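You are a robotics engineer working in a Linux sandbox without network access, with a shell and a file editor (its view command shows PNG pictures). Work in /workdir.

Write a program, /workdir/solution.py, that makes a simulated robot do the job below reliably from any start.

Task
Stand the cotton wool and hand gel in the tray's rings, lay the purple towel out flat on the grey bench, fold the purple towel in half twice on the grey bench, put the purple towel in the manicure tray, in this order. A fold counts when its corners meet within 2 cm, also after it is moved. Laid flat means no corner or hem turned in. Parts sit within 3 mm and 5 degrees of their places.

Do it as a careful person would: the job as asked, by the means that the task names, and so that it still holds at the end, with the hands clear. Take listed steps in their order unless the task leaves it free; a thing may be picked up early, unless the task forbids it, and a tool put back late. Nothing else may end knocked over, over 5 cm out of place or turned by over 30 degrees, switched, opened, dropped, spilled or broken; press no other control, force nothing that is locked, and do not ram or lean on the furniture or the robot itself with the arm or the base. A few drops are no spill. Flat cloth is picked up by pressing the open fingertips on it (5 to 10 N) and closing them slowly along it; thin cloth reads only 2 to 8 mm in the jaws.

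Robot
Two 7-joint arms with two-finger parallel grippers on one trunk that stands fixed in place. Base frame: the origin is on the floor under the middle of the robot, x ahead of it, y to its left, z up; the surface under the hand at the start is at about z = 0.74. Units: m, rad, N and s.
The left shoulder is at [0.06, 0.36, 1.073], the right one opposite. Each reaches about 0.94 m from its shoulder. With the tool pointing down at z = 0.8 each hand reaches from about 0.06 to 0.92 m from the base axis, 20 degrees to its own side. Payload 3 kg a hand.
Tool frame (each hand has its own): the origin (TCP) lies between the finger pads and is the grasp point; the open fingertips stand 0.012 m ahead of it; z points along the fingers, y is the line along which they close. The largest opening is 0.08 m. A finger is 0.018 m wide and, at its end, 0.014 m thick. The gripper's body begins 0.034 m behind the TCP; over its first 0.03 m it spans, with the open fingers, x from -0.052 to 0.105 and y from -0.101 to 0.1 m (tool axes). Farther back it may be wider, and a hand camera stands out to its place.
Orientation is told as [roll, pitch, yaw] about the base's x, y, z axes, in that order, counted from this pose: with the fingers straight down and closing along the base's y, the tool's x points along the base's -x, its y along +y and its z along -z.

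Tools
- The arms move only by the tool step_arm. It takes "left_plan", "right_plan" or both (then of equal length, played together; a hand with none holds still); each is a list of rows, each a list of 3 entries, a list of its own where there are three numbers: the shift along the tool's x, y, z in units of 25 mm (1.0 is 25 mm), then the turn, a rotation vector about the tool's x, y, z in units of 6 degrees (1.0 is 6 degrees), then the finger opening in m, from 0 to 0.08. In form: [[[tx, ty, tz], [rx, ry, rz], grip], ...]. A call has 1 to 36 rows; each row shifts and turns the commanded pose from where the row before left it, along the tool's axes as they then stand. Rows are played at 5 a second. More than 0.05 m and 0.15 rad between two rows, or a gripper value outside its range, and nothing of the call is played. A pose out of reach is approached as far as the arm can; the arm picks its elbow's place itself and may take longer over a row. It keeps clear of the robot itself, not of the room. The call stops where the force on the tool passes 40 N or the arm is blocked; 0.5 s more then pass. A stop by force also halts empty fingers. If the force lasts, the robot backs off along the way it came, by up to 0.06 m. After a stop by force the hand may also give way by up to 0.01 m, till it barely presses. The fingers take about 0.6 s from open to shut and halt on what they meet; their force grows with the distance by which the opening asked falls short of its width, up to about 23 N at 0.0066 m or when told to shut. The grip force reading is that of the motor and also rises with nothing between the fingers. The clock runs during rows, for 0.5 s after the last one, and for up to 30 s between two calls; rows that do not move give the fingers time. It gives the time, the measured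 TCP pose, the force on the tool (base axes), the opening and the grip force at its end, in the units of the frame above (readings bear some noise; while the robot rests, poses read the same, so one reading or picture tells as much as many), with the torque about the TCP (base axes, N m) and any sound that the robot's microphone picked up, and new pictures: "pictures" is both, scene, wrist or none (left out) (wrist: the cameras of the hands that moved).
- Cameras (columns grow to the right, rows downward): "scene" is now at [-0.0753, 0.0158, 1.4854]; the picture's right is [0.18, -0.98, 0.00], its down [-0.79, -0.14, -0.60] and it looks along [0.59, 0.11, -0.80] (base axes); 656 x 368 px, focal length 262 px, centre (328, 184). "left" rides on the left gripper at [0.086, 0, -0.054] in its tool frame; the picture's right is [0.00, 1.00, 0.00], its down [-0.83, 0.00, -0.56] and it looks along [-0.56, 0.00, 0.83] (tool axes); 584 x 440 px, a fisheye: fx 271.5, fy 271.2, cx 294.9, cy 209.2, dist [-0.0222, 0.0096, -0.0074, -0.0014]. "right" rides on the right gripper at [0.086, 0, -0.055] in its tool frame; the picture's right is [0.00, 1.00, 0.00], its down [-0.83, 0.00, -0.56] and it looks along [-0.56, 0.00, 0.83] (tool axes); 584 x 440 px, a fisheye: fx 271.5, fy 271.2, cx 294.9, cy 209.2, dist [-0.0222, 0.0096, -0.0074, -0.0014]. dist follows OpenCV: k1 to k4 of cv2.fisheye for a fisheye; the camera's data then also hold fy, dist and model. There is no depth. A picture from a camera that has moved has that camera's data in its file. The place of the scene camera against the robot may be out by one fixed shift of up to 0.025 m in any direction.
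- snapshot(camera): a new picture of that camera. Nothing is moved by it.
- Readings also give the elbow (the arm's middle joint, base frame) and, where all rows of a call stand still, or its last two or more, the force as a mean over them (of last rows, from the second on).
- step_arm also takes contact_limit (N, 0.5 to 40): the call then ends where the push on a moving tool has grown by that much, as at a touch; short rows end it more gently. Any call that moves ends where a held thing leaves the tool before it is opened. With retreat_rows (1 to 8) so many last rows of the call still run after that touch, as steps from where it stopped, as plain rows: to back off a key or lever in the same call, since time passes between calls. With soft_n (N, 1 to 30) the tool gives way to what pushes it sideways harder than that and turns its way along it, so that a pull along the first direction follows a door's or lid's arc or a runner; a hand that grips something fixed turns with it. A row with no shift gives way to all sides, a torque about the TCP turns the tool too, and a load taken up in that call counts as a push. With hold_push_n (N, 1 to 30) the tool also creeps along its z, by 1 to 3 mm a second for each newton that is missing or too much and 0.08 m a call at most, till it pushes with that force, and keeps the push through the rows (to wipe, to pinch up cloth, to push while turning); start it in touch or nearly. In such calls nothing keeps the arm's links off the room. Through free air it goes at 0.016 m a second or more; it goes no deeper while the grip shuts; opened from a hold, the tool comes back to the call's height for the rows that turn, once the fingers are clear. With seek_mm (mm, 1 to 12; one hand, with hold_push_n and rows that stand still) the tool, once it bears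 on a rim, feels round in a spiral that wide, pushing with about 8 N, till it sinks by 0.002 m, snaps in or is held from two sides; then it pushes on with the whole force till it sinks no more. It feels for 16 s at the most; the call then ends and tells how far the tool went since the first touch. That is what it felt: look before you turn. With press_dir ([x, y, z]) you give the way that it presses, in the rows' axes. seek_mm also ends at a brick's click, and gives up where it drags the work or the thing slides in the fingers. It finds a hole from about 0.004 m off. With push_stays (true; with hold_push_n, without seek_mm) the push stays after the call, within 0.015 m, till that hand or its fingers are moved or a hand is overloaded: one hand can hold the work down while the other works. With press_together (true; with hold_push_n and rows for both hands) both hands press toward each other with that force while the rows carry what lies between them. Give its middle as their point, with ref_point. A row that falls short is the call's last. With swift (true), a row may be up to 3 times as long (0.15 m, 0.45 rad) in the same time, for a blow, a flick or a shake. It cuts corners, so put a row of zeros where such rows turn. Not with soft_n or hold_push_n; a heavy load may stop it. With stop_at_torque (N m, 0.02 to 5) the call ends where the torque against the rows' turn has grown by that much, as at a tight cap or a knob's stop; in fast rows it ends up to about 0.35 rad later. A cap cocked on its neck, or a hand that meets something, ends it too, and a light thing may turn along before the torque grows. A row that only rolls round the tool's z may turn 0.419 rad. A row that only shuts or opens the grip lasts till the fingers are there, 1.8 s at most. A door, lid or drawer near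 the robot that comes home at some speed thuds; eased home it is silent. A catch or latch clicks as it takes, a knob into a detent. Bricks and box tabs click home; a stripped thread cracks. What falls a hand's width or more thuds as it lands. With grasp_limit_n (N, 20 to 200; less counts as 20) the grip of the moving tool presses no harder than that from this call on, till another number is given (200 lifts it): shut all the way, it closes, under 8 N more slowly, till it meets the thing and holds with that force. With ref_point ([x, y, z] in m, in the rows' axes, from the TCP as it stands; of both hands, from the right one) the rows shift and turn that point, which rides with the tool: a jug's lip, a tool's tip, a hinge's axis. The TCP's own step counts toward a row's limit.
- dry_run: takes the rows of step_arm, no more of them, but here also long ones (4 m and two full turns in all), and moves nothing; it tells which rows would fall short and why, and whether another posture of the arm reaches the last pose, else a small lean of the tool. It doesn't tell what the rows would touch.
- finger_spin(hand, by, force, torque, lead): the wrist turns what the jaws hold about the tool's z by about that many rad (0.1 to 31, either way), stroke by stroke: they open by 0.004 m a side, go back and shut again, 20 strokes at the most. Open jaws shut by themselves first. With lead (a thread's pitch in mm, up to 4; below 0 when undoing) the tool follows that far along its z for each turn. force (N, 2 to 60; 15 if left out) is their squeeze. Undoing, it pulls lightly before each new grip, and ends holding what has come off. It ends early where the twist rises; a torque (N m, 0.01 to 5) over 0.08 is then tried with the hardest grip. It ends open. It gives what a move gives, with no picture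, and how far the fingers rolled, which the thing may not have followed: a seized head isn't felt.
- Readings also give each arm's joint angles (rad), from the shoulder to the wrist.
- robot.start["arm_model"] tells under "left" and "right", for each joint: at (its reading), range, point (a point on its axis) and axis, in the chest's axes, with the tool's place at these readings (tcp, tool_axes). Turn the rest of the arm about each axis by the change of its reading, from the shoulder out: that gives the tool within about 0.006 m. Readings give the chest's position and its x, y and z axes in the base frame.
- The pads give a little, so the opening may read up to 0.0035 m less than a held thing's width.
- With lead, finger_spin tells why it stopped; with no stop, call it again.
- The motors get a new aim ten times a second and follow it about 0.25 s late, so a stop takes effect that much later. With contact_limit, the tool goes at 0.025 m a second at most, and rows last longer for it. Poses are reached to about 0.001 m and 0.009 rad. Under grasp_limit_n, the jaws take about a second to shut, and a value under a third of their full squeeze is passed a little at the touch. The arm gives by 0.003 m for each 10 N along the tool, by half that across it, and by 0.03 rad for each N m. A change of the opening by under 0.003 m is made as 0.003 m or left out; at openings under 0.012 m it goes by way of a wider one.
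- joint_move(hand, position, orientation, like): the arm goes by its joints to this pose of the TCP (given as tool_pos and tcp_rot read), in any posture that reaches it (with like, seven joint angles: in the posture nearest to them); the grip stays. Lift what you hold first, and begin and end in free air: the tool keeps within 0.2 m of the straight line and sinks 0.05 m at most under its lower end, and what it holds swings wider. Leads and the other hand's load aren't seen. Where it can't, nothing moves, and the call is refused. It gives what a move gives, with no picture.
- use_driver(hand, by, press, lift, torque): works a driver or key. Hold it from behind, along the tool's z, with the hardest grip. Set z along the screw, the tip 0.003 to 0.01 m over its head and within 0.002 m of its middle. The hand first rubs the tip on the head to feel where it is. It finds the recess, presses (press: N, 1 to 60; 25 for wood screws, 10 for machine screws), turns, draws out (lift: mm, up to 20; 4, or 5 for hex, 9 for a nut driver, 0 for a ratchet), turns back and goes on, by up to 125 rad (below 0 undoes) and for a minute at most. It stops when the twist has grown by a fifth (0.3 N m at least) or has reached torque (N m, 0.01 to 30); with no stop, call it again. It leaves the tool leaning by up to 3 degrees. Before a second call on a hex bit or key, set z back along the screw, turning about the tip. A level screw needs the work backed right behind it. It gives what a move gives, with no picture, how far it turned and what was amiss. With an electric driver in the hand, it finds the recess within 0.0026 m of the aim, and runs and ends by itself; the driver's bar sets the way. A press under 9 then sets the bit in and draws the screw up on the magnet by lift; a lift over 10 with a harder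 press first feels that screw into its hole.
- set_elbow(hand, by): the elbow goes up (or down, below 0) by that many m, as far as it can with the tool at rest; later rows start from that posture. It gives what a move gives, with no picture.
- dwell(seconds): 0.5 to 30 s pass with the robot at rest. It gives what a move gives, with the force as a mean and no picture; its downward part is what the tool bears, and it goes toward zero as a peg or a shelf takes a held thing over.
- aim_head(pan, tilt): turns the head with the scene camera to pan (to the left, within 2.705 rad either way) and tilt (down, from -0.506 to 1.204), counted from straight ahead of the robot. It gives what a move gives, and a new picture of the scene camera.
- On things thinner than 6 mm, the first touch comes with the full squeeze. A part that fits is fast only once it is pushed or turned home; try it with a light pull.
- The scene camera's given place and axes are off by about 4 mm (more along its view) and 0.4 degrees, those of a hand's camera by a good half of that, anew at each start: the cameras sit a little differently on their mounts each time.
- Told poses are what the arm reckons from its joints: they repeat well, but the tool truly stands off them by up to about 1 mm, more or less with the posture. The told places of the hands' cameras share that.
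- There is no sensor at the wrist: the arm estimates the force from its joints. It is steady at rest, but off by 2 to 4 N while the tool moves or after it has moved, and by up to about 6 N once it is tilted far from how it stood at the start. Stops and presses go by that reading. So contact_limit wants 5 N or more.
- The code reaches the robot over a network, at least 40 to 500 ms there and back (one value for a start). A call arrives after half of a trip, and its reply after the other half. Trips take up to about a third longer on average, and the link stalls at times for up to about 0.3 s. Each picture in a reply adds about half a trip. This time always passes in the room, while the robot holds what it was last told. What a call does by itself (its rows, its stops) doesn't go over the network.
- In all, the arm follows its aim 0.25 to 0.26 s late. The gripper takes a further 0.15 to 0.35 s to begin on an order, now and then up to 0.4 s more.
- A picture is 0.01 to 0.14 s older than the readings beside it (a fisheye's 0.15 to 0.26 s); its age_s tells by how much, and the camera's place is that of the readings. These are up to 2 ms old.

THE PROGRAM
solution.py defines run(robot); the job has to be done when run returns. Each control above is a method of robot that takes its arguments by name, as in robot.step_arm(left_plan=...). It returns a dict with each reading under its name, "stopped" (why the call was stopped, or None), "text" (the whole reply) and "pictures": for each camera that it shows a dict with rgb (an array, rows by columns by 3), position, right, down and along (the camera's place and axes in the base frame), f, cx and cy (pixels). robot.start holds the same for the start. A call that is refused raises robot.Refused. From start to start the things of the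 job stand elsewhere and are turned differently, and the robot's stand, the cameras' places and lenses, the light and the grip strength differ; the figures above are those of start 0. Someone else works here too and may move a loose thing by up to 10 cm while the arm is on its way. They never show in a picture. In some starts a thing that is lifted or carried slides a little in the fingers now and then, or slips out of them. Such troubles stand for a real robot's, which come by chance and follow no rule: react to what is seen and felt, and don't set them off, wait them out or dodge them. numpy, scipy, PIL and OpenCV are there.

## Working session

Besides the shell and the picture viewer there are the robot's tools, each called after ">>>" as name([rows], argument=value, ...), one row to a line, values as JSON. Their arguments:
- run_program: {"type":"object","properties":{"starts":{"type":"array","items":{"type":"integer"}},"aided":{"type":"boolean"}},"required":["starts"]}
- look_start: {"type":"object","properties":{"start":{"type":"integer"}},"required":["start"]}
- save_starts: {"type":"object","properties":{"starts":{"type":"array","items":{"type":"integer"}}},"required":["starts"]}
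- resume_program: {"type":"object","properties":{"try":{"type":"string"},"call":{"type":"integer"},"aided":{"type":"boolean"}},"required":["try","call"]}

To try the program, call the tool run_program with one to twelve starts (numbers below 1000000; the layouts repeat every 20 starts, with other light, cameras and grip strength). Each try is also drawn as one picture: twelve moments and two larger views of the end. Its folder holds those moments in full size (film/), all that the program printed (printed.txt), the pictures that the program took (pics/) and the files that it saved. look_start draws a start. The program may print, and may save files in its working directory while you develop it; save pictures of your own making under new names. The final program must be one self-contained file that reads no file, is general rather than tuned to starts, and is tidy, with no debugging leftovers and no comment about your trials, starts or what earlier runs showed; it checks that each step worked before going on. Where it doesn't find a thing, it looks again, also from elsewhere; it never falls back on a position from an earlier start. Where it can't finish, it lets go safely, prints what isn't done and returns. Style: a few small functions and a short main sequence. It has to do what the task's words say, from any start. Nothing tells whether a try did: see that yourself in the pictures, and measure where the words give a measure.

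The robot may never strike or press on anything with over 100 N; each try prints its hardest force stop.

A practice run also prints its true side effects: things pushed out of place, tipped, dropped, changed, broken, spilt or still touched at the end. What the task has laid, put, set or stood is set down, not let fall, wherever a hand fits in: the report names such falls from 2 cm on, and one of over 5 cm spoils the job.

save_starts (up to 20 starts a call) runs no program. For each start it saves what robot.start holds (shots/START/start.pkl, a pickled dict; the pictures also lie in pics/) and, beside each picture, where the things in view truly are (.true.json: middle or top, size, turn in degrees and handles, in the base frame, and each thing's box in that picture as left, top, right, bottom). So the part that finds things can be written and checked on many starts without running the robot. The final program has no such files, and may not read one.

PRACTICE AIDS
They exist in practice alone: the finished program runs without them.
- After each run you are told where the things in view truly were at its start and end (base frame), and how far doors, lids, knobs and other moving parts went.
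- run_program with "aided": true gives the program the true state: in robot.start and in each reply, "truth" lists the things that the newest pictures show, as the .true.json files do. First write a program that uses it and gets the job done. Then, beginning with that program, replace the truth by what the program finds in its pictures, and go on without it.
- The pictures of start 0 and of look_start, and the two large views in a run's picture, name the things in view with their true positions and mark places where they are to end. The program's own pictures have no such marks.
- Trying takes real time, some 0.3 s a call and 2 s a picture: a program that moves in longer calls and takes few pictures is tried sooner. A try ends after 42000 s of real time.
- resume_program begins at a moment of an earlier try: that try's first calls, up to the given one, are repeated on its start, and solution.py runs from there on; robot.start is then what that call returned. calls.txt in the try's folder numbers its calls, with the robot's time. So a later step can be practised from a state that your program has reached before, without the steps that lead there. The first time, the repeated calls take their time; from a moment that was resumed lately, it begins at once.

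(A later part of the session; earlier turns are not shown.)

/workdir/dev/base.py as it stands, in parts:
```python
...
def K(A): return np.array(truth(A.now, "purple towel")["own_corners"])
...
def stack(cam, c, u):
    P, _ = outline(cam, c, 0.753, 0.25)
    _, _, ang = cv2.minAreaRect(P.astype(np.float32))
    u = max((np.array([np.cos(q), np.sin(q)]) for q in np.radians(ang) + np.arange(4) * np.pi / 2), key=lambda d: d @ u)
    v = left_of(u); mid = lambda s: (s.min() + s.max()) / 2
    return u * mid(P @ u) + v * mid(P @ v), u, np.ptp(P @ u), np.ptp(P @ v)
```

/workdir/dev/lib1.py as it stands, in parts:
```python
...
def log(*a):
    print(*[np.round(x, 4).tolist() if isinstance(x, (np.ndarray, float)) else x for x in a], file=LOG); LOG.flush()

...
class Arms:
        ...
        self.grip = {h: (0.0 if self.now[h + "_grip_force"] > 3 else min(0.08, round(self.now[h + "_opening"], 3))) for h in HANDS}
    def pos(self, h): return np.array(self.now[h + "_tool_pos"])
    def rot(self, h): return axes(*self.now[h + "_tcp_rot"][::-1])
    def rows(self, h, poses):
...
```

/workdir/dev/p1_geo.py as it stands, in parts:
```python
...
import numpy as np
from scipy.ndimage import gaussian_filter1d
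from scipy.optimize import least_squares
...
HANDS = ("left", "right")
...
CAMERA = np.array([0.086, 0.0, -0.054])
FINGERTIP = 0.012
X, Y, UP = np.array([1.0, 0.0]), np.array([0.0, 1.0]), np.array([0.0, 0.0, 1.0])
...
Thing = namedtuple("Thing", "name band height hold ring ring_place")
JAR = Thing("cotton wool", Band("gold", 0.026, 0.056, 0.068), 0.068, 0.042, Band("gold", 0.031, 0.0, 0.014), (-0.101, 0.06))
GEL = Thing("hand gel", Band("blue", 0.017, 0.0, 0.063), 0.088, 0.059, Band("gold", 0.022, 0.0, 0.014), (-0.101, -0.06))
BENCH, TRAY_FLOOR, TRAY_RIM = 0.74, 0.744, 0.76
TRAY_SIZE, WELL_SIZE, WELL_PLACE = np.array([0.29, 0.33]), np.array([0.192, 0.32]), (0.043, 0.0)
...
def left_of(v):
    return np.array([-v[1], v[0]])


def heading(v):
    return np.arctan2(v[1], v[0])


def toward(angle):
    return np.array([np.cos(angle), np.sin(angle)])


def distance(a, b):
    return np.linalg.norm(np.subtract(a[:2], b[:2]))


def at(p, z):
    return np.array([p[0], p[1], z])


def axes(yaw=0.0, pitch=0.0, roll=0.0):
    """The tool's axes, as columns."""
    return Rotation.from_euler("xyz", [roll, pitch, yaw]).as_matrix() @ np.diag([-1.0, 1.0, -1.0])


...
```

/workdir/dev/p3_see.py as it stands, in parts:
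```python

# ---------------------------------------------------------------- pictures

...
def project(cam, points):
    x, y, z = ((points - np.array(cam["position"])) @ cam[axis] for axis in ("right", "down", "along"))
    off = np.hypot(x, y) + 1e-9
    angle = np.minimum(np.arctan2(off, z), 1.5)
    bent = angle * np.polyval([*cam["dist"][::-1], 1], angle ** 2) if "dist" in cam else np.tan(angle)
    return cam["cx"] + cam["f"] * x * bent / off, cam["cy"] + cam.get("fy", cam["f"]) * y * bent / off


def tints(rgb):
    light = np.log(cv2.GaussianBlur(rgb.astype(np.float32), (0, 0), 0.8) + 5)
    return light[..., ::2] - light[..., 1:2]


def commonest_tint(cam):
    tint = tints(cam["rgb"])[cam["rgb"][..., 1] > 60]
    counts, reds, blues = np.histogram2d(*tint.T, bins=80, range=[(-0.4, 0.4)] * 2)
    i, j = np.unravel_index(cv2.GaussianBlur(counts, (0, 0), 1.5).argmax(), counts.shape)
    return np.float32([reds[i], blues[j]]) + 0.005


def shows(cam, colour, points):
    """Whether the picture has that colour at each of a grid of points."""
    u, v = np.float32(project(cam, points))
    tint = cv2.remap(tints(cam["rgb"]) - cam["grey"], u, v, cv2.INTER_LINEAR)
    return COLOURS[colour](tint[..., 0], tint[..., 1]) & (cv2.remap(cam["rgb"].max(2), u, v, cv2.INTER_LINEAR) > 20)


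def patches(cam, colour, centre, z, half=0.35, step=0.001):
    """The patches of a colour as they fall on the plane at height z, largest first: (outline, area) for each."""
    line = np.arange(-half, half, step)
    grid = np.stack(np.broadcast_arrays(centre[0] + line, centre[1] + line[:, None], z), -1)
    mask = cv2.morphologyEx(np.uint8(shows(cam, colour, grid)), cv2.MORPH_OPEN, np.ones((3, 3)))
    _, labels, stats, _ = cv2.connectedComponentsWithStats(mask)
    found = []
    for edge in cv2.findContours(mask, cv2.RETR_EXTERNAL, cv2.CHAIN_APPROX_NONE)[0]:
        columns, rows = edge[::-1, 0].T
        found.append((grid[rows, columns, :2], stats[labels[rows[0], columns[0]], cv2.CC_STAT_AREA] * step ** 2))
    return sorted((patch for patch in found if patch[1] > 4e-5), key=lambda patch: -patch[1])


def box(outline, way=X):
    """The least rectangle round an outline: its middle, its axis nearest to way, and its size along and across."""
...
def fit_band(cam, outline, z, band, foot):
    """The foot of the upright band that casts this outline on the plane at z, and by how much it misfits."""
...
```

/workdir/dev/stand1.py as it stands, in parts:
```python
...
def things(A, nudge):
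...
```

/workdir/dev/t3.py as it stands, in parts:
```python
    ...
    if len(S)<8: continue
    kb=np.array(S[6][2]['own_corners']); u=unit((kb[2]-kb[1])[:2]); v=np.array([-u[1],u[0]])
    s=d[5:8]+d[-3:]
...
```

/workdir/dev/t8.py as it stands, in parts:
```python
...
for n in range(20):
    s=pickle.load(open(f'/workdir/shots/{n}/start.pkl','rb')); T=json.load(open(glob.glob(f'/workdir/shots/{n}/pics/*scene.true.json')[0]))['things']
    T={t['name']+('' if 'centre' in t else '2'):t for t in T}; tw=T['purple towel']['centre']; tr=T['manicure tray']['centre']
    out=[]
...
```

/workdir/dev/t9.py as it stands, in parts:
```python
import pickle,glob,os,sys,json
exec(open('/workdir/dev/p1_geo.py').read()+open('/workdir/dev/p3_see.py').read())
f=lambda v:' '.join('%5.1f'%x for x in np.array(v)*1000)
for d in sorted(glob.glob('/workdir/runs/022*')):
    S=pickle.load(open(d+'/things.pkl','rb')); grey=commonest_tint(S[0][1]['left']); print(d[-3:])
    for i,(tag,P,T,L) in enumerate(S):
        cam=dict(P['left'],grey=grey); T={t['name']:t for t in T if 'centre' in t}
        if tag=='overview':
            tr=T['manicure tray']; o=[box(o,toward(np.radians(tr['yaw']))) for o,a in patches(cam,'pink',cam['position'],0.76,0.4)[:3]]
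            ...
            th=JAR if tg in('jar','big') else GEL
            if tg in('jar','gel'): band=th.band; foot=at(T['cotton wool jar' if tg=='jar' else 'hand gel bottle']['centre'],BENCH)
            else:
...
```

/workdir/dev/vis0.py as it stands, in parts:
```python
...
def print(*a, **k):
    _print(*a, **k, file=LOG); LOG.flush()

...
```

View /workdir/dev/v.png

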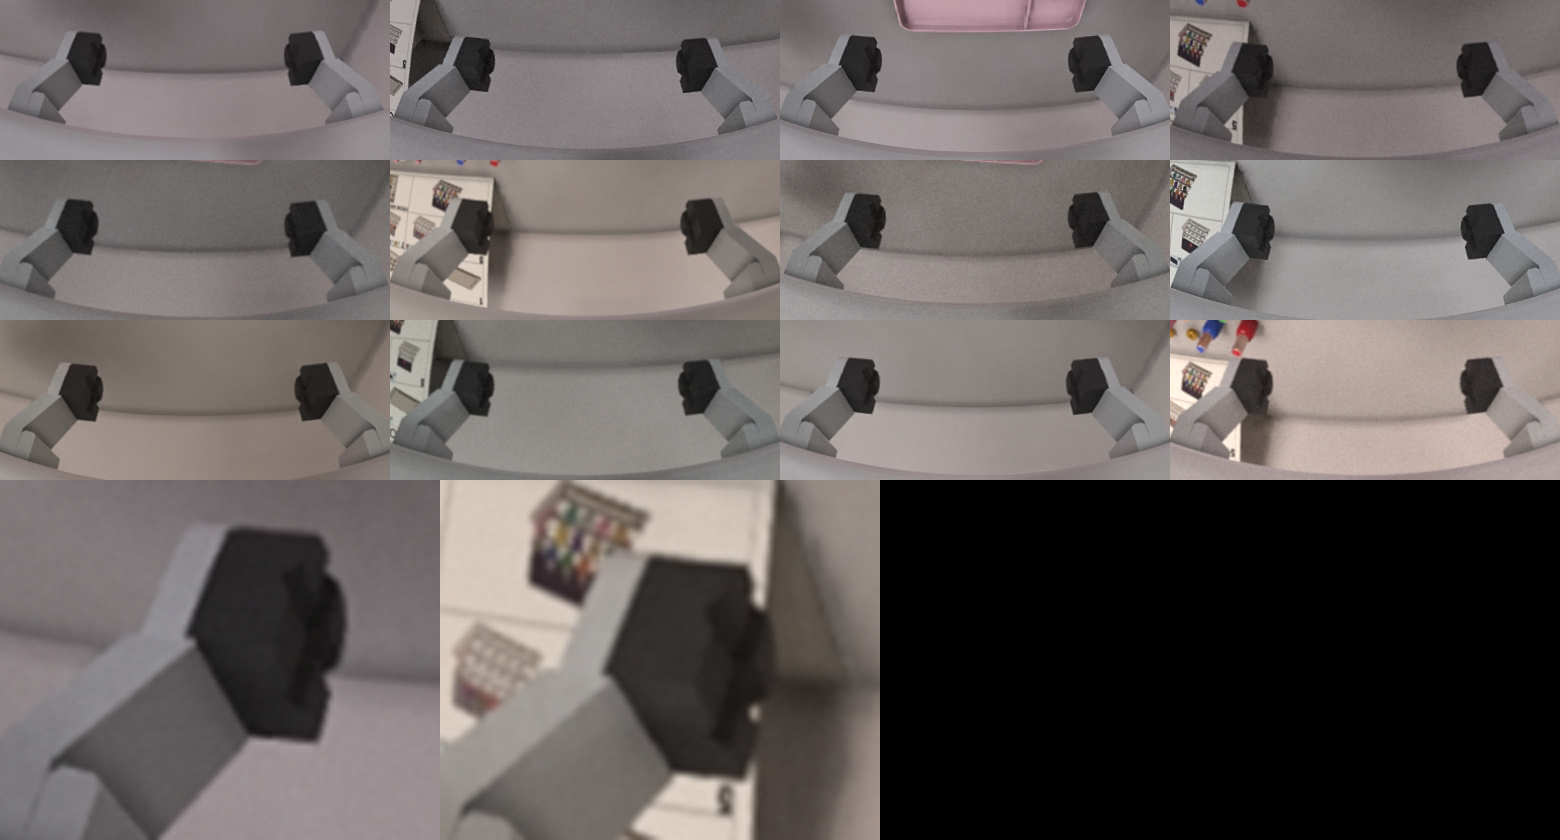

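```bash
cd /workdir && cat >> dev/p3_see.py <<'E'


def mount_error(cam, p, R):
    """How far a hand's camera truly sits from its told place, in tool axes, judged by the open hand's black pads."""
    pads = p + np.array([PAD, PAD * [1, -1, 1]]) @ R.T
    light, seen = cv2.GaussianBlur(cam["rgb"][..., 1], (0, 0), 1), []
    for u, v in np.int32(project(cam, pads)).T:
        window = light[v - 50:v + 50, u - 45:u + 45]
        black = np.percentile(window, 8)
        mask = cv2.morphologyEx(np.uint8(window < np.sqrt(black * np.median(window))), cv2.MORPH_OPEN, np.ones((5, 5)))
        _, _, stats, middles = cv2.connectedComponentsWithStats(mask)
        seen.append(middles[1 + stats[1:, cv2.CC_STAT_AREA].argmax()] + [u - 45, v - 50])
    fit = least_squares(lambda shift: np.ravel(np.transpose(project(cam, pads - R @ shift)) - seen), np.zeros(3))
    return fit.x, np.abs(fit.fun).max()
E
sed -i 's/^FINGERTIP = 0.012/PAD = np.array([0.004, 0.046, 0.003])\nFINGERTIP = 0.012/' dev/p1_geo.py
cat > dev/t10.py <<'E'
import pickle,glob,os,sys,json
exec(open('/workdir/dev/p1_geo.py').read()+open('/workdir/dev/p3_see.py').read())
f=lambda v:' '.join('%5.1f'%x for x in np.array(v)*1000)
E=[]
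for n in range(20):
    s=pickle.load(open(f'/workdir/shots/{n}/start.pkl','rb'))
    for h in HANDS:
        e,r=mount_error(s['pictures'][h],np.array(s[h+'_tool_pos']),axes(*s[h+'_tcp_rot'][::-1])); E.append([*e,r/1000])
E=np.array(E); print('left',f(E[::2].mean(0)),f(E[::2].std(0))); print('right',f(np.median(E[1::2],0)),f(E[1::2].std(0)))
for d in sorted(glob.glob('/workdir/runs/022*')):
    S=pickle.load(open(d+'/things.pkl','rb')); grey=commonest_tint(S[0][1]['left']); out=[]
    for i in (0,1,5):
        tag,P,T,L=S[i]; R=axes(*L['left_tcp_rot'][::-1]); e,r=mount_error(P['left'],np.array(L['left_tool_pos']),R); out.append(f(e)+' r%.1f'%r)
        if i==0: e0=e
    res=[]
    for tag,P,T,L in S:
        if tag in('jar','gel','overview'):
            R=axes(*L['left_tcp_rot'][::-1]); cam=dict(P['left'],grey=grey); cam['position']=cam['position']+R@e0; T={t['name']:t for t in T if 'centre' in t}
            th=GEL if tag=='gel' else JAR; band=th.band; foot=at(T['cotton wool jar' if th is JAR else 'hand gel bottle']['centre'],BENCH)
            z=foot[2]+band.high; ps=[p for p in patches(cam,band.colour,foot,z,0.06,0.0004) if distance(p[0].mean(0),foot)<0.04]
            q,e=fit_band(cam,np.vstack([p[0] for p in ps]),z,band,foot); res.append(f(q-foot))
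    print(d[-3:],' |'.join(out),' => ',' |'.join(res))
E
python3 dev/t10.py
```

```text
left   5.9   0.4  -2.7   0.2   2.6   1.7   3.5   0.2
right   6.6  -0.1  -0.7   1.0   2.2   1.5   2.7   1.3
160   3.7  -0.1  -2.2 r0.8 |  3.7  -0.4  -2.1 r0.9 |  3.6  -0.0  -1.9 r1.6  =>   -5.6  -1.7   2.4 | -5.2  -0.9   3.2 | -5.4  -1.8  -6.2
161   4.6   1.6   0.6 r0.8 |  4.4   1.7   0.1 r0.7 |  4.3   1.5   0.3 r0.5  =>   -6.6  -1.9   4.5 | -5.8  -1.9   2.0 | -6.5  -3.7  -5.8
162   7.1   1.4  -1.7 r0.2 |  6.8   1.4  -1.5 r0.2 |  6.8   1.3  -1.3 r0.1  =>   -4.0  -0.3   4.2 | -5.0   2.0   2.8 | -5.4   0.6  -4.8
163  11.1   0.0  -2.5 r0.6 | 12.0   0.7  -2.9 r0.4 | 11.9   0.8  -2.6 r0.2  =>   -4.3   1.0   2.4 | -3.4  -2.5   0.9 | -3.5  -3.0  -4.2
164   5.5  -0.8  -0.4 r0.0 |  5.4  -0.6  -1.0 r0.1 |  5.7  -0.8  -1.0 r0.2  =>   -5.8   1.0   1.2 | -5.5  -1.4   2.1 | -5.5  -2.2  -5.2
165   4.1   0.8   0.8 r0.1 |  4.4   1.0   0.4 r0.2 |  4.6   1.3   0.1 r0.3  =>   -4.3  -1.9   6.8 | -4.5  -1.4   2.1 | -5.5  -2.7  -7.7
166   7.0   0.6   0.1 r0.1 |  7.2   0.7  -0.0 r0.0 |  7.8   0.8  -0.2 r0.2  =>   -5.1   1.7   2.9 | -5.1  -0.2   2.3 | -5.4  -1.2  -6.2
168   6.4   0.7  -4.0 r0.3 |  6.7   0.7  -4.4 r0.4 |  6.9   0.4  -4.7 r0.2  =>   -6.7  -1.0   3.9 | -4.2  -2.8   3.6 | -4.1  -4.5  -5.8
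169   5.6   1.2  -4.7 r0.5 |  5.8   1.3  -4.4 r0.5 |  6.1   1.3  -4.6 r0.4  =>   -4.5   0.6   4.5 | -4.1   3.4   2.3 | -6.0   1.8  -3.3
177   3.5   0.7   1.7 r0.1 |  3.1   0.6   1.5 r0.0 |  3.4   0.5   1.6 r0.0  =>   -5.8   0.6   3.4 | -5.5   1.2   1.0 | -6.2  -0.3  -5.4
```

```bash
cd /workdir && sed -i 's/^PAD = .*/PAD = np.array([-0.0013, 0.046, 0.0054])/' dev/p1_geo.py && cat > dev/t11.py <<'E'
import pickle,glob,os,sys,json
exec(open('/workdir/dev/p1_geo.py').read()+open('/workdir/dev/p3_see.py').read())
rows=[]
for d in ['161','166','168','169']:
    S=pickle.load(open(f'/workdir/runs/022_start{d}/things.pkl','rb')); grey=commonest_tint(S[0][1]['left'])
    L=S[0][3]; e0,_=mount_error(S[0][1]['left'],np.array(L['left_tool_pos']),axes(*L['left_tcp_rot'][::-1])); row=[]
    for i,name,r in ((3,'cotton wool jar',.026),(14,'hand gel bottle',.017)):
        tag,P,T,L=S[i]; R=axes(*L['left_tcp_rot'][::-1]); cam=dict(P['left'],grey=grey); cam['position']=cam['position']+R@e0
        c=at({t['name']:t for t in T if 'centre' in t}[name]['centre'],BENCH)
        a,h=np.meshgrid(np.linspace(-1.2,1.2,100),np.arange(0.095,-0.005,-0.00025))
        pts=c+r*(np.cos(a)[...,None]*R[:,0]+np.sin(a)[...,None]*R[:,1])+h[...,None]*UP
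        u,v=np.float32(project(cam,pts)); im=cv2.remap(cam['rgb'],u,v,cv2.INTER_CUBIC)[:,:,::-1].copy()
        im=np.clip(im*1.4,0,255).astype(np.uint8)
        for k in range(0,100,10): cv2.line(im,(0,380-4*k),(8,380-4*k),(0,255,255),1); cv2.putText(im,str(k),(9,384-4*k),0,0.35,(0,255,255),1)
        m=shows(cam,'gold' if r>.02 else 'blue',pts); row+= [im,np.dstack([m*255]*3).astype(np.uint8)]
    rows.append(np.hstack(row))
cv2.imwrite('/workdir/dev/v.png',np.hstack(rows))
E
python3 dev/t11.py
```

```text
(no output)
```

View /workdir/dev/v.png

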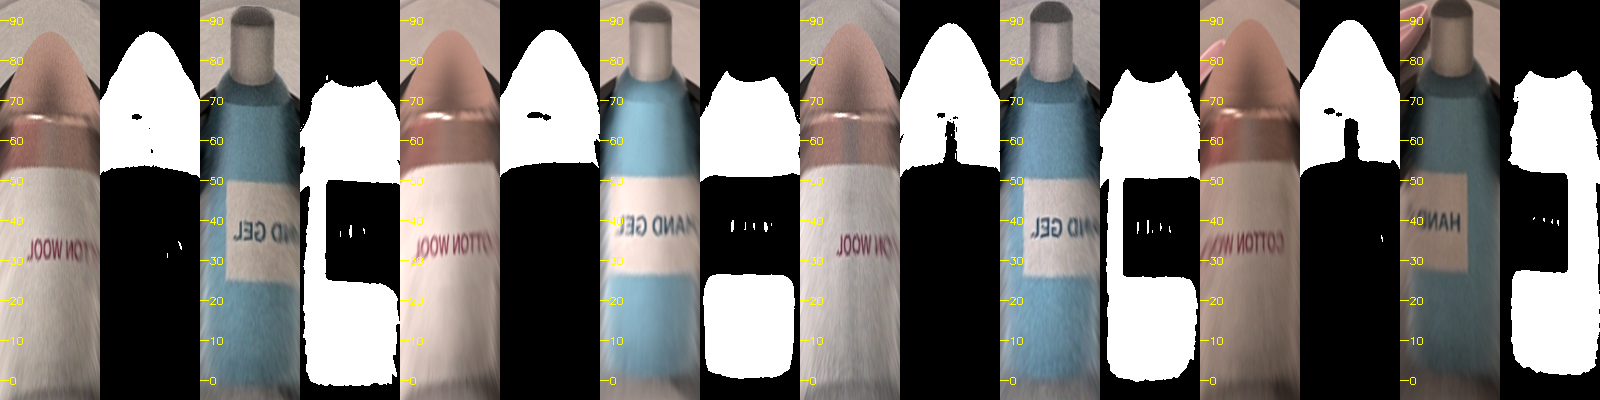

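```bash
cd /workdir && sed -i 's/Band("gold", 0.026, 0.056, 0.068)/Band("gold", 0.026, 0.054, 0.068)/; s/Band("blue", 0.017, 0.0, 0.063)/Band("blue", 0.016, 0.0, 0.068)/' dev/p1_geo.py && python3 - <<'E'
s=open('/workdir/dev/p3_see.py').read()
s=s.replace("half=0.35, step=0.001):","half=0.35, step=0.001, grain=3):").replace("cv2.MORPH_OPEN, np.ones((3, 3)))\n    _, labels","cv2.MORPH_OPEN, np.ones((grain, grain)))\n    _, labels")
open('/workdir/dev/p3_see.py','w').write(s)
E
cat > dev/t9.py <<'E'
import pickle,glob,os,sys,json
exec(open('/workdir/dev/p1_geo.py').read()+open('/workdir/dev/p3_see.py').read())
f=lambda v:' '.join('%4.1f'%x for x in np.array(v)*1000)
for d in sorted(glob.glob('/workdir/runs/022*')):
    S=pickle.load(open(d+'/things.pkl','rb')); grey=commonest_tint(S[0][1]['left']); print(d[-3:],end=' ')
    L=S[0][3]; e0,_=mount_error(S[0][1]['left'],np.array(L['left_tool_pos']),axes(*L['left_tcp_rot'][::-1]))
    for i,(tag,P,T,L) in enumerate(S):
        cam=dict(P['left'],grey=grey); T={t['name']:t for t in T if 'centre' in t}; cam['position']=cam['position']+axes(*L['left_tcp_rot'][::-1])@e0
        if tag=='overview':
            tr=T['manicure tray']; o=[box(o,toward(np.radians(tr['yaw']))) for o,a in patches(cam,'pink',cam['position'],0.76,0.4,grain=15)[:3]]
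            c,u,s=min(o,key=lambda b:np.abs(b[2]-TRAY_SIZE).max()); print('tray',f(c-tr['centre'][:2]),'%.1f'%(np.degrees(heading(u))-tr['yaw']),f(s),end=' ')
        for tg in {0:('gel',),1:('jar',),2:('jar',),5:('big',),11:('small',),12:('gel',),13:('gel',)}.get(i,()):
            th=JAR if tg in('jar','big') else GEL
            if tg in('jar','gel'): band=th.band; foot=at(T['cotton wool jar' if tg=='jar' else 'hand gel bottle']['centre'],BENCH)
            else:
                band=th.ring; tr=T['manicure tray']; u=toward(np.radians(tr['yaw'])); foot=at(tr['centre'][:2]+u*th.ring_place[0]+left_of(u)*th.ring_place[1],TRAY_FLOOR)
            z=foot[2]+band.high/2; ps=patches(cam,band.colour,foot,z,0.08,0.0004)
            ps=[p for p in ps if distance(p[0].mean(0),foot)<0.05]
            if not ps: print(tg,'none',end='|'); continue
            q,e=fit_band(cam,np.vstack([p[0] for p in ps]),z,band,foot); print(tag[0]+tg[0],len(ps),f(q-foot),'e%.1f'%(e*1000),end='|')
    print()
E
python3 dev/t9.py
```

```text
160 tray -2.3 -4.9 0.2 291.4 338.9 og 1 -6.2  5.2 -25.8 e1.2|jj 1 -0.5 -0.5  0.1 e0.4|hj 1  1.2 -0.1 -2.7 e0.4|bb 1 -0.6 -0.5 -1.8 e0.3|ss 1 -0.1 -0.6 -2.8 e0.3|gg 1 -0.5 -1.1 -2.6 e0.1|hg 2  1.6 -0.4 -7.3 e1.0|
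161 tray -3.2 -1.0 0.5 291.1 329.4 og 1 -14.2  4.0 -31.4 e1.2|jj 1 -1.3 -0.5 -1.2 e0.5|hj 1  0.0  0.5 -3.2 e0.4|bb 1 -1.4 -0.5 -0.9 e0.3|ss 2 -2.8 -9.1 38.3 e3.9|gg 1 -1.9 -2.1 -2.6 e0.1|hg 1 -0.8 -0.8 -6.1 e0.9|
162 tray -1.2 -0.7 -0.3 291.6 334.2 og 1 -10.2  7.1 -25.7 e1.1|jj 1 -0.4  1.2 -0.4 e0.4|hj 1  0.8  0.7 -1.6 e0.7|bb 1  1.3  1.4 -1.4 e0.2|ss 1  1.0  1.1 -1.1 e0.2|gg 1 -0.7 -0.0 -1.2 e0.1|hg 2  1.2 -0.3 -5.1 e0.9|
163 tray  0.4  1.4 0.4 292.4 330.7 og 1 -8.8  7.9 -37.7 e1.3|jj 1  0.6 -0.0 -2.5 e0.5|hj 1  1.6  0.5 -2.6 e0.3|bb 2  0.5 -3.4 11.3 e2.4|ss 1  0.2 -1.1 -1.9 e0.4|gg 1  0.2 -0.8 -0.6 e0.2|hg 1  3.2  1.3 -7.9 e1.0|
164 tray -1.7  0.5 0.1 291.5 330.4 og 1 -5.1  4.6 -21.1 e1.1|jj 1 -1.0  0.0 -1.2 e0.4|hj 1  1.2  0.4 -3.0 e0.4|bb 1 -0.7 -0.4 -1.7 e0.2|ss 1 -0.6 -0.7 -2.8 e0.3|gg 1 -0.9 -0.8 -1.8 e0.1|hg 1  0.7  0.2 -5.1 e0.9|
165 tray -1.1  0.7 0.2 290.7 331.2 og 1 -2.9  6.0 -24.8 e1.2|jj 1  0.1 -0.1 -1.0 e0.5|hj 1  0.8 -0.3 -3.1 e0.4|bb 1 -1.5  1.1 -2.5 e0.5|ss 1 -2.3  0.2 -1.0 e0.3|gg 1 -0.9 -1.2 -4.1 e0.1|hg 1  1.3 -0.8 -7.4 e0.9|
166 tray -2.2  2.5 0.1 290.8 329.6 og 1 -13.8  8.8 -32.6 e1.2|jj 1 -0.6  0.9 -1.0 e0.4|hj 1  1.3  0.8 -2.6 e0.4|bb 1 -0.7  0.1  0.0 e0.3|ss 1 -0.5 -1.0 -1.1 e0.3|gg 1 -0.9 -0.1 -2.5 e0.1|hg 2  1.4  0.3 -5.0 e1.0|
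168 tray -2.0  0.2 0.3 292.5 331.6 og 1 -7.0  4.7 -26.5 e1.2|jj 1 -0.6  0.1  0.3 e0.4|hj 1  0.3  0.5 -2.4 e0.4|bb 1  0.3 -1.0 -0.7 e0.3|ss 1  0.3 -1.8 -1.8 e0.3|gg 1 -0.4 -1.4 -2.0 e0.1|hg 1  0.9  0.4 -4.9 e0.9|
169 tray -2.3  0.9 -0.3 292.5 331.3 og 1 -2.8  7.1 -23.9 e1.3|jj 1  0.4  2.1 -1.0 e0.5|hj 2 -4.2 -0.6  3.3 e2.4|bb 2 -1.2 -2.8 13.8 e3.1|ss 1  0.2  0.5 -1.6 e0.4|gg 1 -1.3  0.6  0.4 e0.1|hg 1  1.5  0.7 -6.3 e1.0|
177 tray -3.2  1.0 0.0 292.0 331.0 og 1 -7.8  7.6 -28.1 e1.3|jj 1 -0.8  1.0 -2.3 e0.5|hj 1  1.4 -0.2 -4.1 e0.4|bb 1 -1.1  3.5 -5.9 e0.7|ss 1 -0.8  2.1 -2.1 e0.4|gg 1 -1.4 -0.5 -2.1 e0.1|hg 2  0.7 -0.1 -7.2 e1.0|
```

```bash
cd /workdir && cat > dev/t12.py <<'E'
import pickle,glob,os,sys,json
exec(open('/workdir/dev/p1_geo.py').read()+open('/workdir/dev/p3_see.py').read())
cols=[]
for d,i in [('161',11),('163',5),('169',5),('177',5),('177',11),('165',5),('169',2),('166',5)]:
    S=pickle.load(open(f'/workdir/runs/022_start{d}/things.pkl','rb')); grey=commonest_tint(S[0][1]['left'])
    tag,P,T,L=S[i]; cam=dict(P['left'],grey=grey); T={t['name']:t for t in T if 'centre' in t}; th=JAR if i==5 else GEL
    tr=T['manicure tray']; u=toward(np.radians(tr['yaw'])); c=at(tr['centre'][:2]+u*th.ring_place[0]+left_of(u)*th.ring_place[1],0.758)
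    if i==2: c=at(T['cotton wool jar']['centre'],0.808)
    line=np.arange(-.05,.05,.0005); grid=np.stack(np.broadcast_arrays(c[0]+line,c[1]+line[:,None],c[2]),-1)
    u,v=np.float32(project(cam,grid)); im=cv2.remap(cam['rgb'],u,v,cv2.INTER_LINEAR)[:,:,::-1]
    t=cv2.remap(tints(cam['rgb'])-grey,u,v,cv2.INTER_LINEAR); g=lambda x,a,b:np.dstack([np.clip((x-a)/(b-a)*255,0,255)]*3).astype(np.uint8)
    cols.append(np.vstack([im,g(t[...,0]-2*t[...,1],-.05,.45),g(-t[...,1],-.12,.12),g(shows(cam,'gold',grid)*1.,0,1)]))
cv2.imwrite('/workdir/dev/v.png',np.hstack(cols))
E
python3 dev/t12.py
```

```text
(no output)
```

View /workdir/dev/v.png

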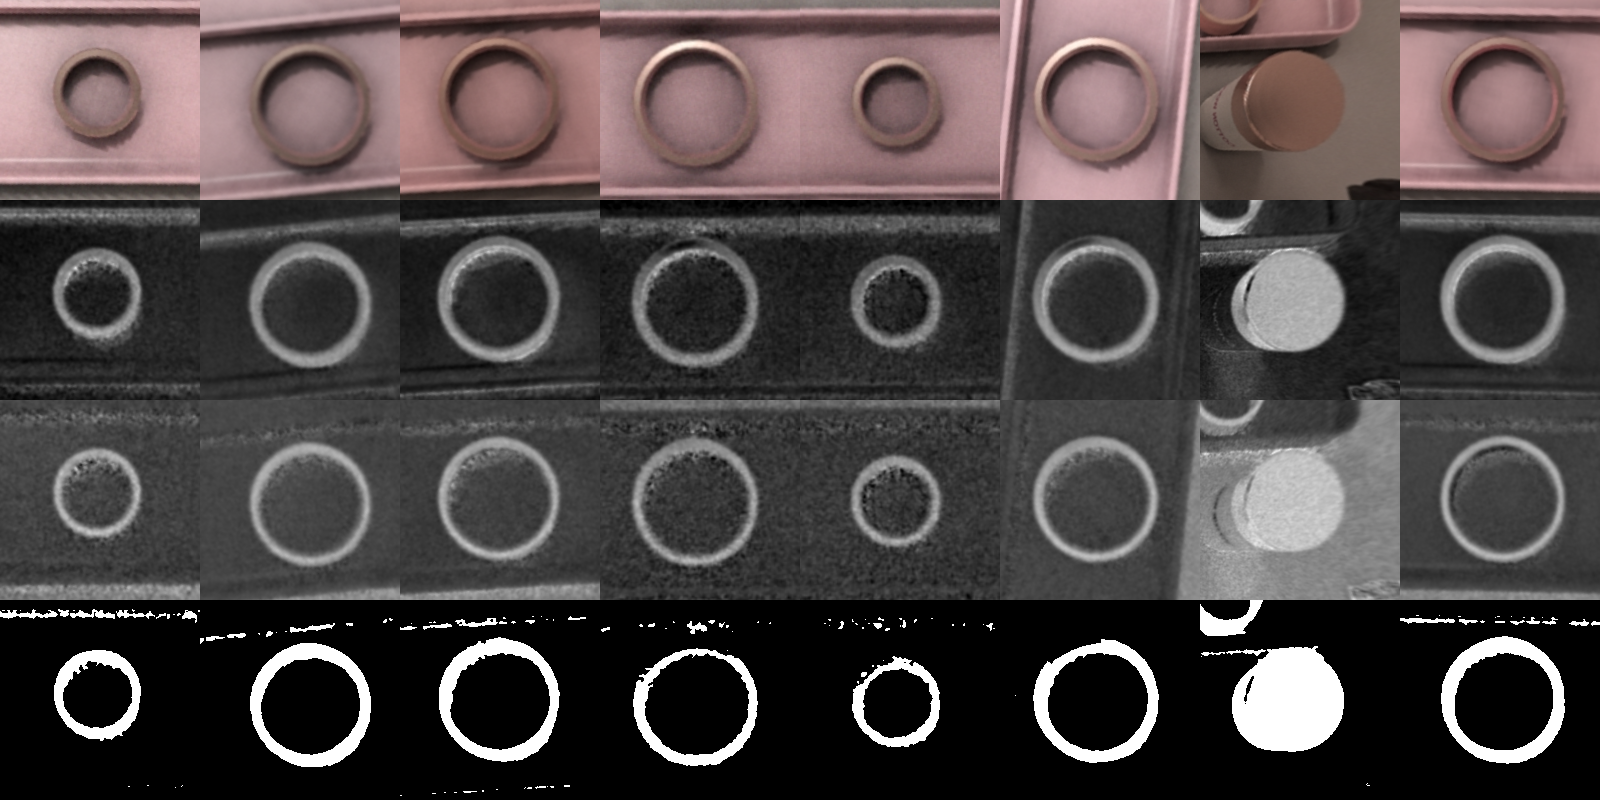

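```bash
cd /workdir && cat > dev/p3_see.py <<'E'

# ---------------------------------------------------------------- pictures

# A colour is told by log(red / green) and log(blue / green), counted from the bench's grey.
# Its patches lose whatever is thinner than grain, and are joined over gaps up to gap.
Colour = namedtuple("Colour", "test grain gap")
COLOURS = {
    "pink": Colour(lambda r, b: (r + b > 0.1) & (r > 0.04) & (b < 0.22), 0.015, 0.0),
    "gold": Colour(lambda r, b: (r - b > 0.09) & (b < 0.0), 0.0015, 0.0),
    "blue": Colour(lambda r, b: (r < -0.15) & (b > 0.03), 0.002, 0.03),
    "purple": Colour(lambda r, b: (b > 0.23) & (r > 0.04), 0.003, 0.003),
    "vivid": Colour(lambda r, b: np.hypot(r, b) > 0.3, 0.008, 0.0),
}


def project(cam, points):
    x, y, z = ((points - np.array(cam["position"])) @ cam[axis] for axis in ("right", "down", "along"))
    off = np.hypot(x, y) + 1e-9
    angle = np.minimum(np.arctan2(off, z), 1.5)
    bent = angle * np.polyval([*cam["dist"][::-1], 1], angle ** 2) if "dist" in cam else np.tan(angle)
    return cam["cx"] + cam["f"] * x * bent / off, cam["cy"] + cam.get("fy", cam["f"]) * y * bent / off


def tints(rgb):
    light = np.log(cv2.GaussianBlur(rgb.astype(np.float32), (0, 0), 0.8) + 5)
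    return light[..., ::2] - light[..., 1:2]


def commonest_tint(cam):
    tint = tints(cam["rgb"])[cam["rgb"][..., 1] > 60]
    counts, reds, blues = np.histogram2d(*tint.T, bins=80, range=[(-0.4, 0.4)] * 2)
    i, j = np.unravel_index(cv2.GaussianBlur(counts, (0, 0), 1.5).argmax(), counts.shape)
    return np.float32([reds[i], blues[j]]) + 0.005


def mount_error(cam, p, R):
    """How far a hand's camera sits from its told place, in tool axes, judged by the open hand's black pads."""
    pads = p + np.array([PAD, PAD * [1, -1, 1]]) @ R.T
    light, seen = cv2.GaussianBlur(cam["rgb"][..., 1], (0, 0), 1), []
    for u, v in np.int32(project(cam, pads)).T:
        window = light[v - 50:v + 50, u - 45:u + 45]
        dark = np.uint8(window <= np.sqrt(np.percentile(window, 8) * np.median(window)))
        _, _, stats, middles = cv2.connectedComponentsWithStats(cv2.morphologyEx(dark, cv2.MORPH_OPEN, np.ones((5, 5))))
        seen.append(middles[1 + stats[1:, cv2.CC_STAT_AREA].argmax()] + [u - 45, v - 50])
    fit = least_squares(lambda shift: np.ravel(np.transpose(project(cam, pads - R @ shift)) - seen), np.zeros(3))
    return fit.x if np.abs(fit.fun).max() < 2.5 and np.abs(fit.x).max() < 0.01 else np.zeros(3)


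def shows(cam, colour, points):
    """Whether the picture has that colour at each of a grid of points."""
    u, v = np.float32(project(cam, points))
    tint = cv2.remap(tints(cam["rgb"]) - cam["grey"], u, v, cv2.INTER_LINEAR)
    lit = cv2.remap(cam["rgb"].max(2), u, v, cv2.INTER_LINEAR) > 20
    return COLOURS[colour].test(tint[..., 0], tint[..., 1]) & lit


def patches(cam, colour, centre, z, half=0.4, step=0.001):
    """The patches of a colour as they fall on the plane at height z, largest first: (outline, area) for each."""
    line = np.arange(-half, half, step)
    grid = np.stack(np.broadcast_arrays(centre[0] + line, centre[1] + line[:, None], z), -1)
    mask = np.uint8(shows(cam, colour, grid))
    for operation, size in zip((cv2.MORPH_OPEN, cv2.MORPH_CLOSE), COLOURS[colour][1:]):
        mask = cv2.morphologyEx(mask, operation, np.ones((round(size / step) | 1,) * 2))
    _, labels, stats, _ = cv2.connectedComponentsWithStats(mask)
    found = []
    for edge in cv2.findContours(mask, cv2.RETR_CCOMP, cv2.CHAIN_APPROX_NONE)[0]:
        columns, rows = edge[::-1, 0].T
        if cv2.contourArea(edge, oriented=True) * step ** 2 < -1e-4:
            found.append((grid[rows, columns, :2], stats[labels[rows[0], columns[0]], cv2.CC_STAT_AREA] * step ** 2))
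    return sorted(found, key=lambda patch: -patch[1])


def box(outline, way=X):
    """The least rectangle round an outline: its middle, its axis nearest to way, and its size along and across."""
    angle = np.radians(cv2.minAreaRect(np.float32(outline))[2])
    along = max((toward(angle + k * np.pi / 2) for k in range(4)), key=lambda axis: axis @ way)
    frame = np.array([along, left_of(along)])
    low, high = (outline @ frame.T).min(0), (outline @ frame.T).max(0)
    return (low + high) / 2 @ frame, along, high - low


def fit_band(cam, band, foot):
    """The foot of the upright band that is seen close to the given one, or None."""
    eye, ways, z = np.array(cam["position"]), toward(np.arange(32) * np.pi / 16), foot[2] + band.high

    def misfit(foot, outline):
        ends = foot + np.outer([band.low, band.high], UP)
        scale = (eye[2] - z) / (eye[2] - ends[:, 2:])
        return ((eye + (ends - eye) * scale)[:, :2] @ ways + band.radius * scale).max(0) - (outline @ ways).max(0)

    for outline, _ in patches(cam, band.colour, foot, z, 0.08, 0.0004):
        fit = least_squares(misfit, foot, args=[outline], x_scale=0.01, loss="soft_l1", f_scale=0.0005)
        if np.abs(fit.fun).mean() < 0.0016 and np.abs(fit.x - foot).max() < 0.025:
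            return fit.x
    return None


Corner = namedtuple("Corner", "index tip back fore angle blunt")


def evenly(outline):
    """The outline, smoothed, with a point at every millimetre."""
    loop = gaussian_filter1d(outline, 1.2, axis=0, mode="wrap")
    loop = np.vstack([loop, loop[:1]])
    run = np.r_[0, np.cumsum(np.linalg.norm(np.diff(loop, axis=0), axis=1))]
    return np.stack([np.interp(np.arange(0, run[-1], 0.001), run, column) for column in loop.T], -1)


def line_through(points):
    middle = points.mean(0)
    way = np.linalg.svd(points - middle, full_matrices=False)[2][0]
    return middle, way * np.sign(way @ (points[-1] - points[0]))


def meeting(line, other):
    (p, u), (q, v) = line, other
    return p + u * ((q - p) @ left_of(v)) / (u @ left_of(v))


def corners_of(outline):
    """The corners of an even, anticlockwise outline, with the ways in which its two edges leave each."""
    before, after = outline - np.roll(outline, 15, 0), np.roll(outline, -15, 0) - outline
    turn = (heading(after.T) - heading(before.T) + np.pi) % (2 * np.pi) - np.pi
    found = []
    for i in np.flatnonzero((turn > 0.7) & (turn == maximum_filter1d(turn, 31, mode="wrap"))):
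        back, fore = (line_through(outline[(i + sign * np.arange(5, 32)) % len(outline)]) for sign in (-1, 1))
        tip = meeting(back, fore)
        blunt = np.linalg.norm(outline - tip, axis=1).min()
        found.append(Corner(i, tip, back[1], fore[1], np.arccos(back[1] @ fore[1]), blunt))
    return found
E
sed -i 's/^from scipy.ndimage import gaussian_filter1d/from scipy.ndimage import gaussian_filter1d, maximum_filter1d/' dev/p1_geo.py
cat > dev/t13.py <<'E'
import pickle,glob,os,sys,json
exec(open('/workdir/dev/p1_geo.py').read()+open('/workdir/dev/p3_see.py').read())
out=[]
for d in sorted(glob.glob('/workdir/runs/01[3-9]*')+glob.glob('/workdir/runs/02[0-2]*')):
    try: S=pickle.load(open(d+'/shots.pkl','rb'))
    except Exception: continue
    if not S or S[0][0]!='survey' or not S[0][2]: continue
    tag,P,t=S[0]; cam=P['right']; out.append((d[-12:],cam,t))
pickle.dump(out,open('/workdir/dev/surveys.pkl','wb')); print(len(out))
E
python3 dev/t13.py
cat > dev/t14.py <<'E'
import pickle,glob,os,sys,json
exec(open('/workdir/dev/p1_geo.py').read()+open('/workdir/dev/p3_see.py').read())
ims=[];seen=set();rows=[]
for name,cam,t in pickle.load(open('/workdir/dev/surveys.pkl','rb')):
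    cam['grey']=commonest_tint(cam); K=np.array(t['own_corners'])
    o=evenly(patches(cam,'purple',t['centre'],0.745,0.3)[0][0]); C=corners_of(o)
    a,b=(min(C,key=lambda c:distance(c.tip,K[i])) for i in (2,3))
    run=(b.index-a.index)%len(o); between=[c for c in C if 0<(c.index-a.index)%len(o)<run]
    others=[(round(np.degrees(c.angle)),round(c.blunt*1000,1)) for c in C if c is not a and c is not b]
    lay=int(name.split('start')[1])%20
    rows.append([distance(a.tip,K[2])*1000,distance(b.tip,K[3])*1000,run,distance(a.tip,b.tip)*1000,np.degrees(a.angle),np.degrees(b.angle),a.blunt*1000,b.blunt*1000,len(between),np.degrees(heading(b.tip-a.tip))])
    if lay not in seen:
        seen.add(lay); c=t['centre']; line=np.arange(-.2,.2,.0013); grid=np.stack(np.broadcast_arrays(c[0]-line[:,None]-.03,c[1]-line-.03,.745),-1)
        u,v=np.float32(project(cam,grid)); im=cv2.remap(cam['rgb'],u,v,cv2.INTER_LINEAR)[:,:,::-1].copy()
        px=lambda p:(int((c[1]-.03-p[1]+.2)/.0013),int((c[0]-.03-p[0]+.2)/.0013))
        for k in C: cv2.circle(im,px(k.tip),4,(0,255,255),1); cv2.putText(im,'%d/%.0f'%(np.degrees(k.angle),k.blunt*1000),px(k.tip),0,.4,(0,0,0),1)
        for i in range(4): cv2.circle(im,px(K[i]),2,(0,0,255),-1)
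        cv2.putText(im,str(lay),(5,15),0,.5,(0,255,255),1); ims.append(im)
R=np.array(rows); np.set_printoptions(precision=1,suppress=True); print('e2 e3 run chord ang2 ang3 bl2 bl3 between dir'); print(np.percentile(R,[0,5,50,95,100],axis=0)); print(sorted(seen))
while len(ims)%5: ims.append(np.zeros_like(ims[0]))
cv2.imwrite('/workdir/dev/v.png',np.vstack([np.hstack(ims[i:i+5]) for i in range(0,len(ims),5)]))
E
python3 dev/t14.py
```

```text
67
e2 e3 run chord ang2 ang3 bl2 bl3 between dir
[[   0.5    0.5    0.     0.    77.9   84.6    1.     1.     0.  -106.9]
 [   0.7    1.   253.3  238.6   79.2   86.     1.4    1.5    0.  -103.7]
 [   2.8    3.9  275.   266.4   84.4   87.4    2.1    2.1    0.   -80.4]
 [   7.7    7.6  280.7  273.1   88.1   90.     3.     2.7    1.   -71.3]
 [  10.8    8.1  282.   275.9   88.7   90.5    3.3    3.     1.     0. ]]
[0, 1, 2, 3, 4, 5, 6, 7, 8, 9, 10, 11, 12, 13, 14, 15, 16, 17, 18]
```

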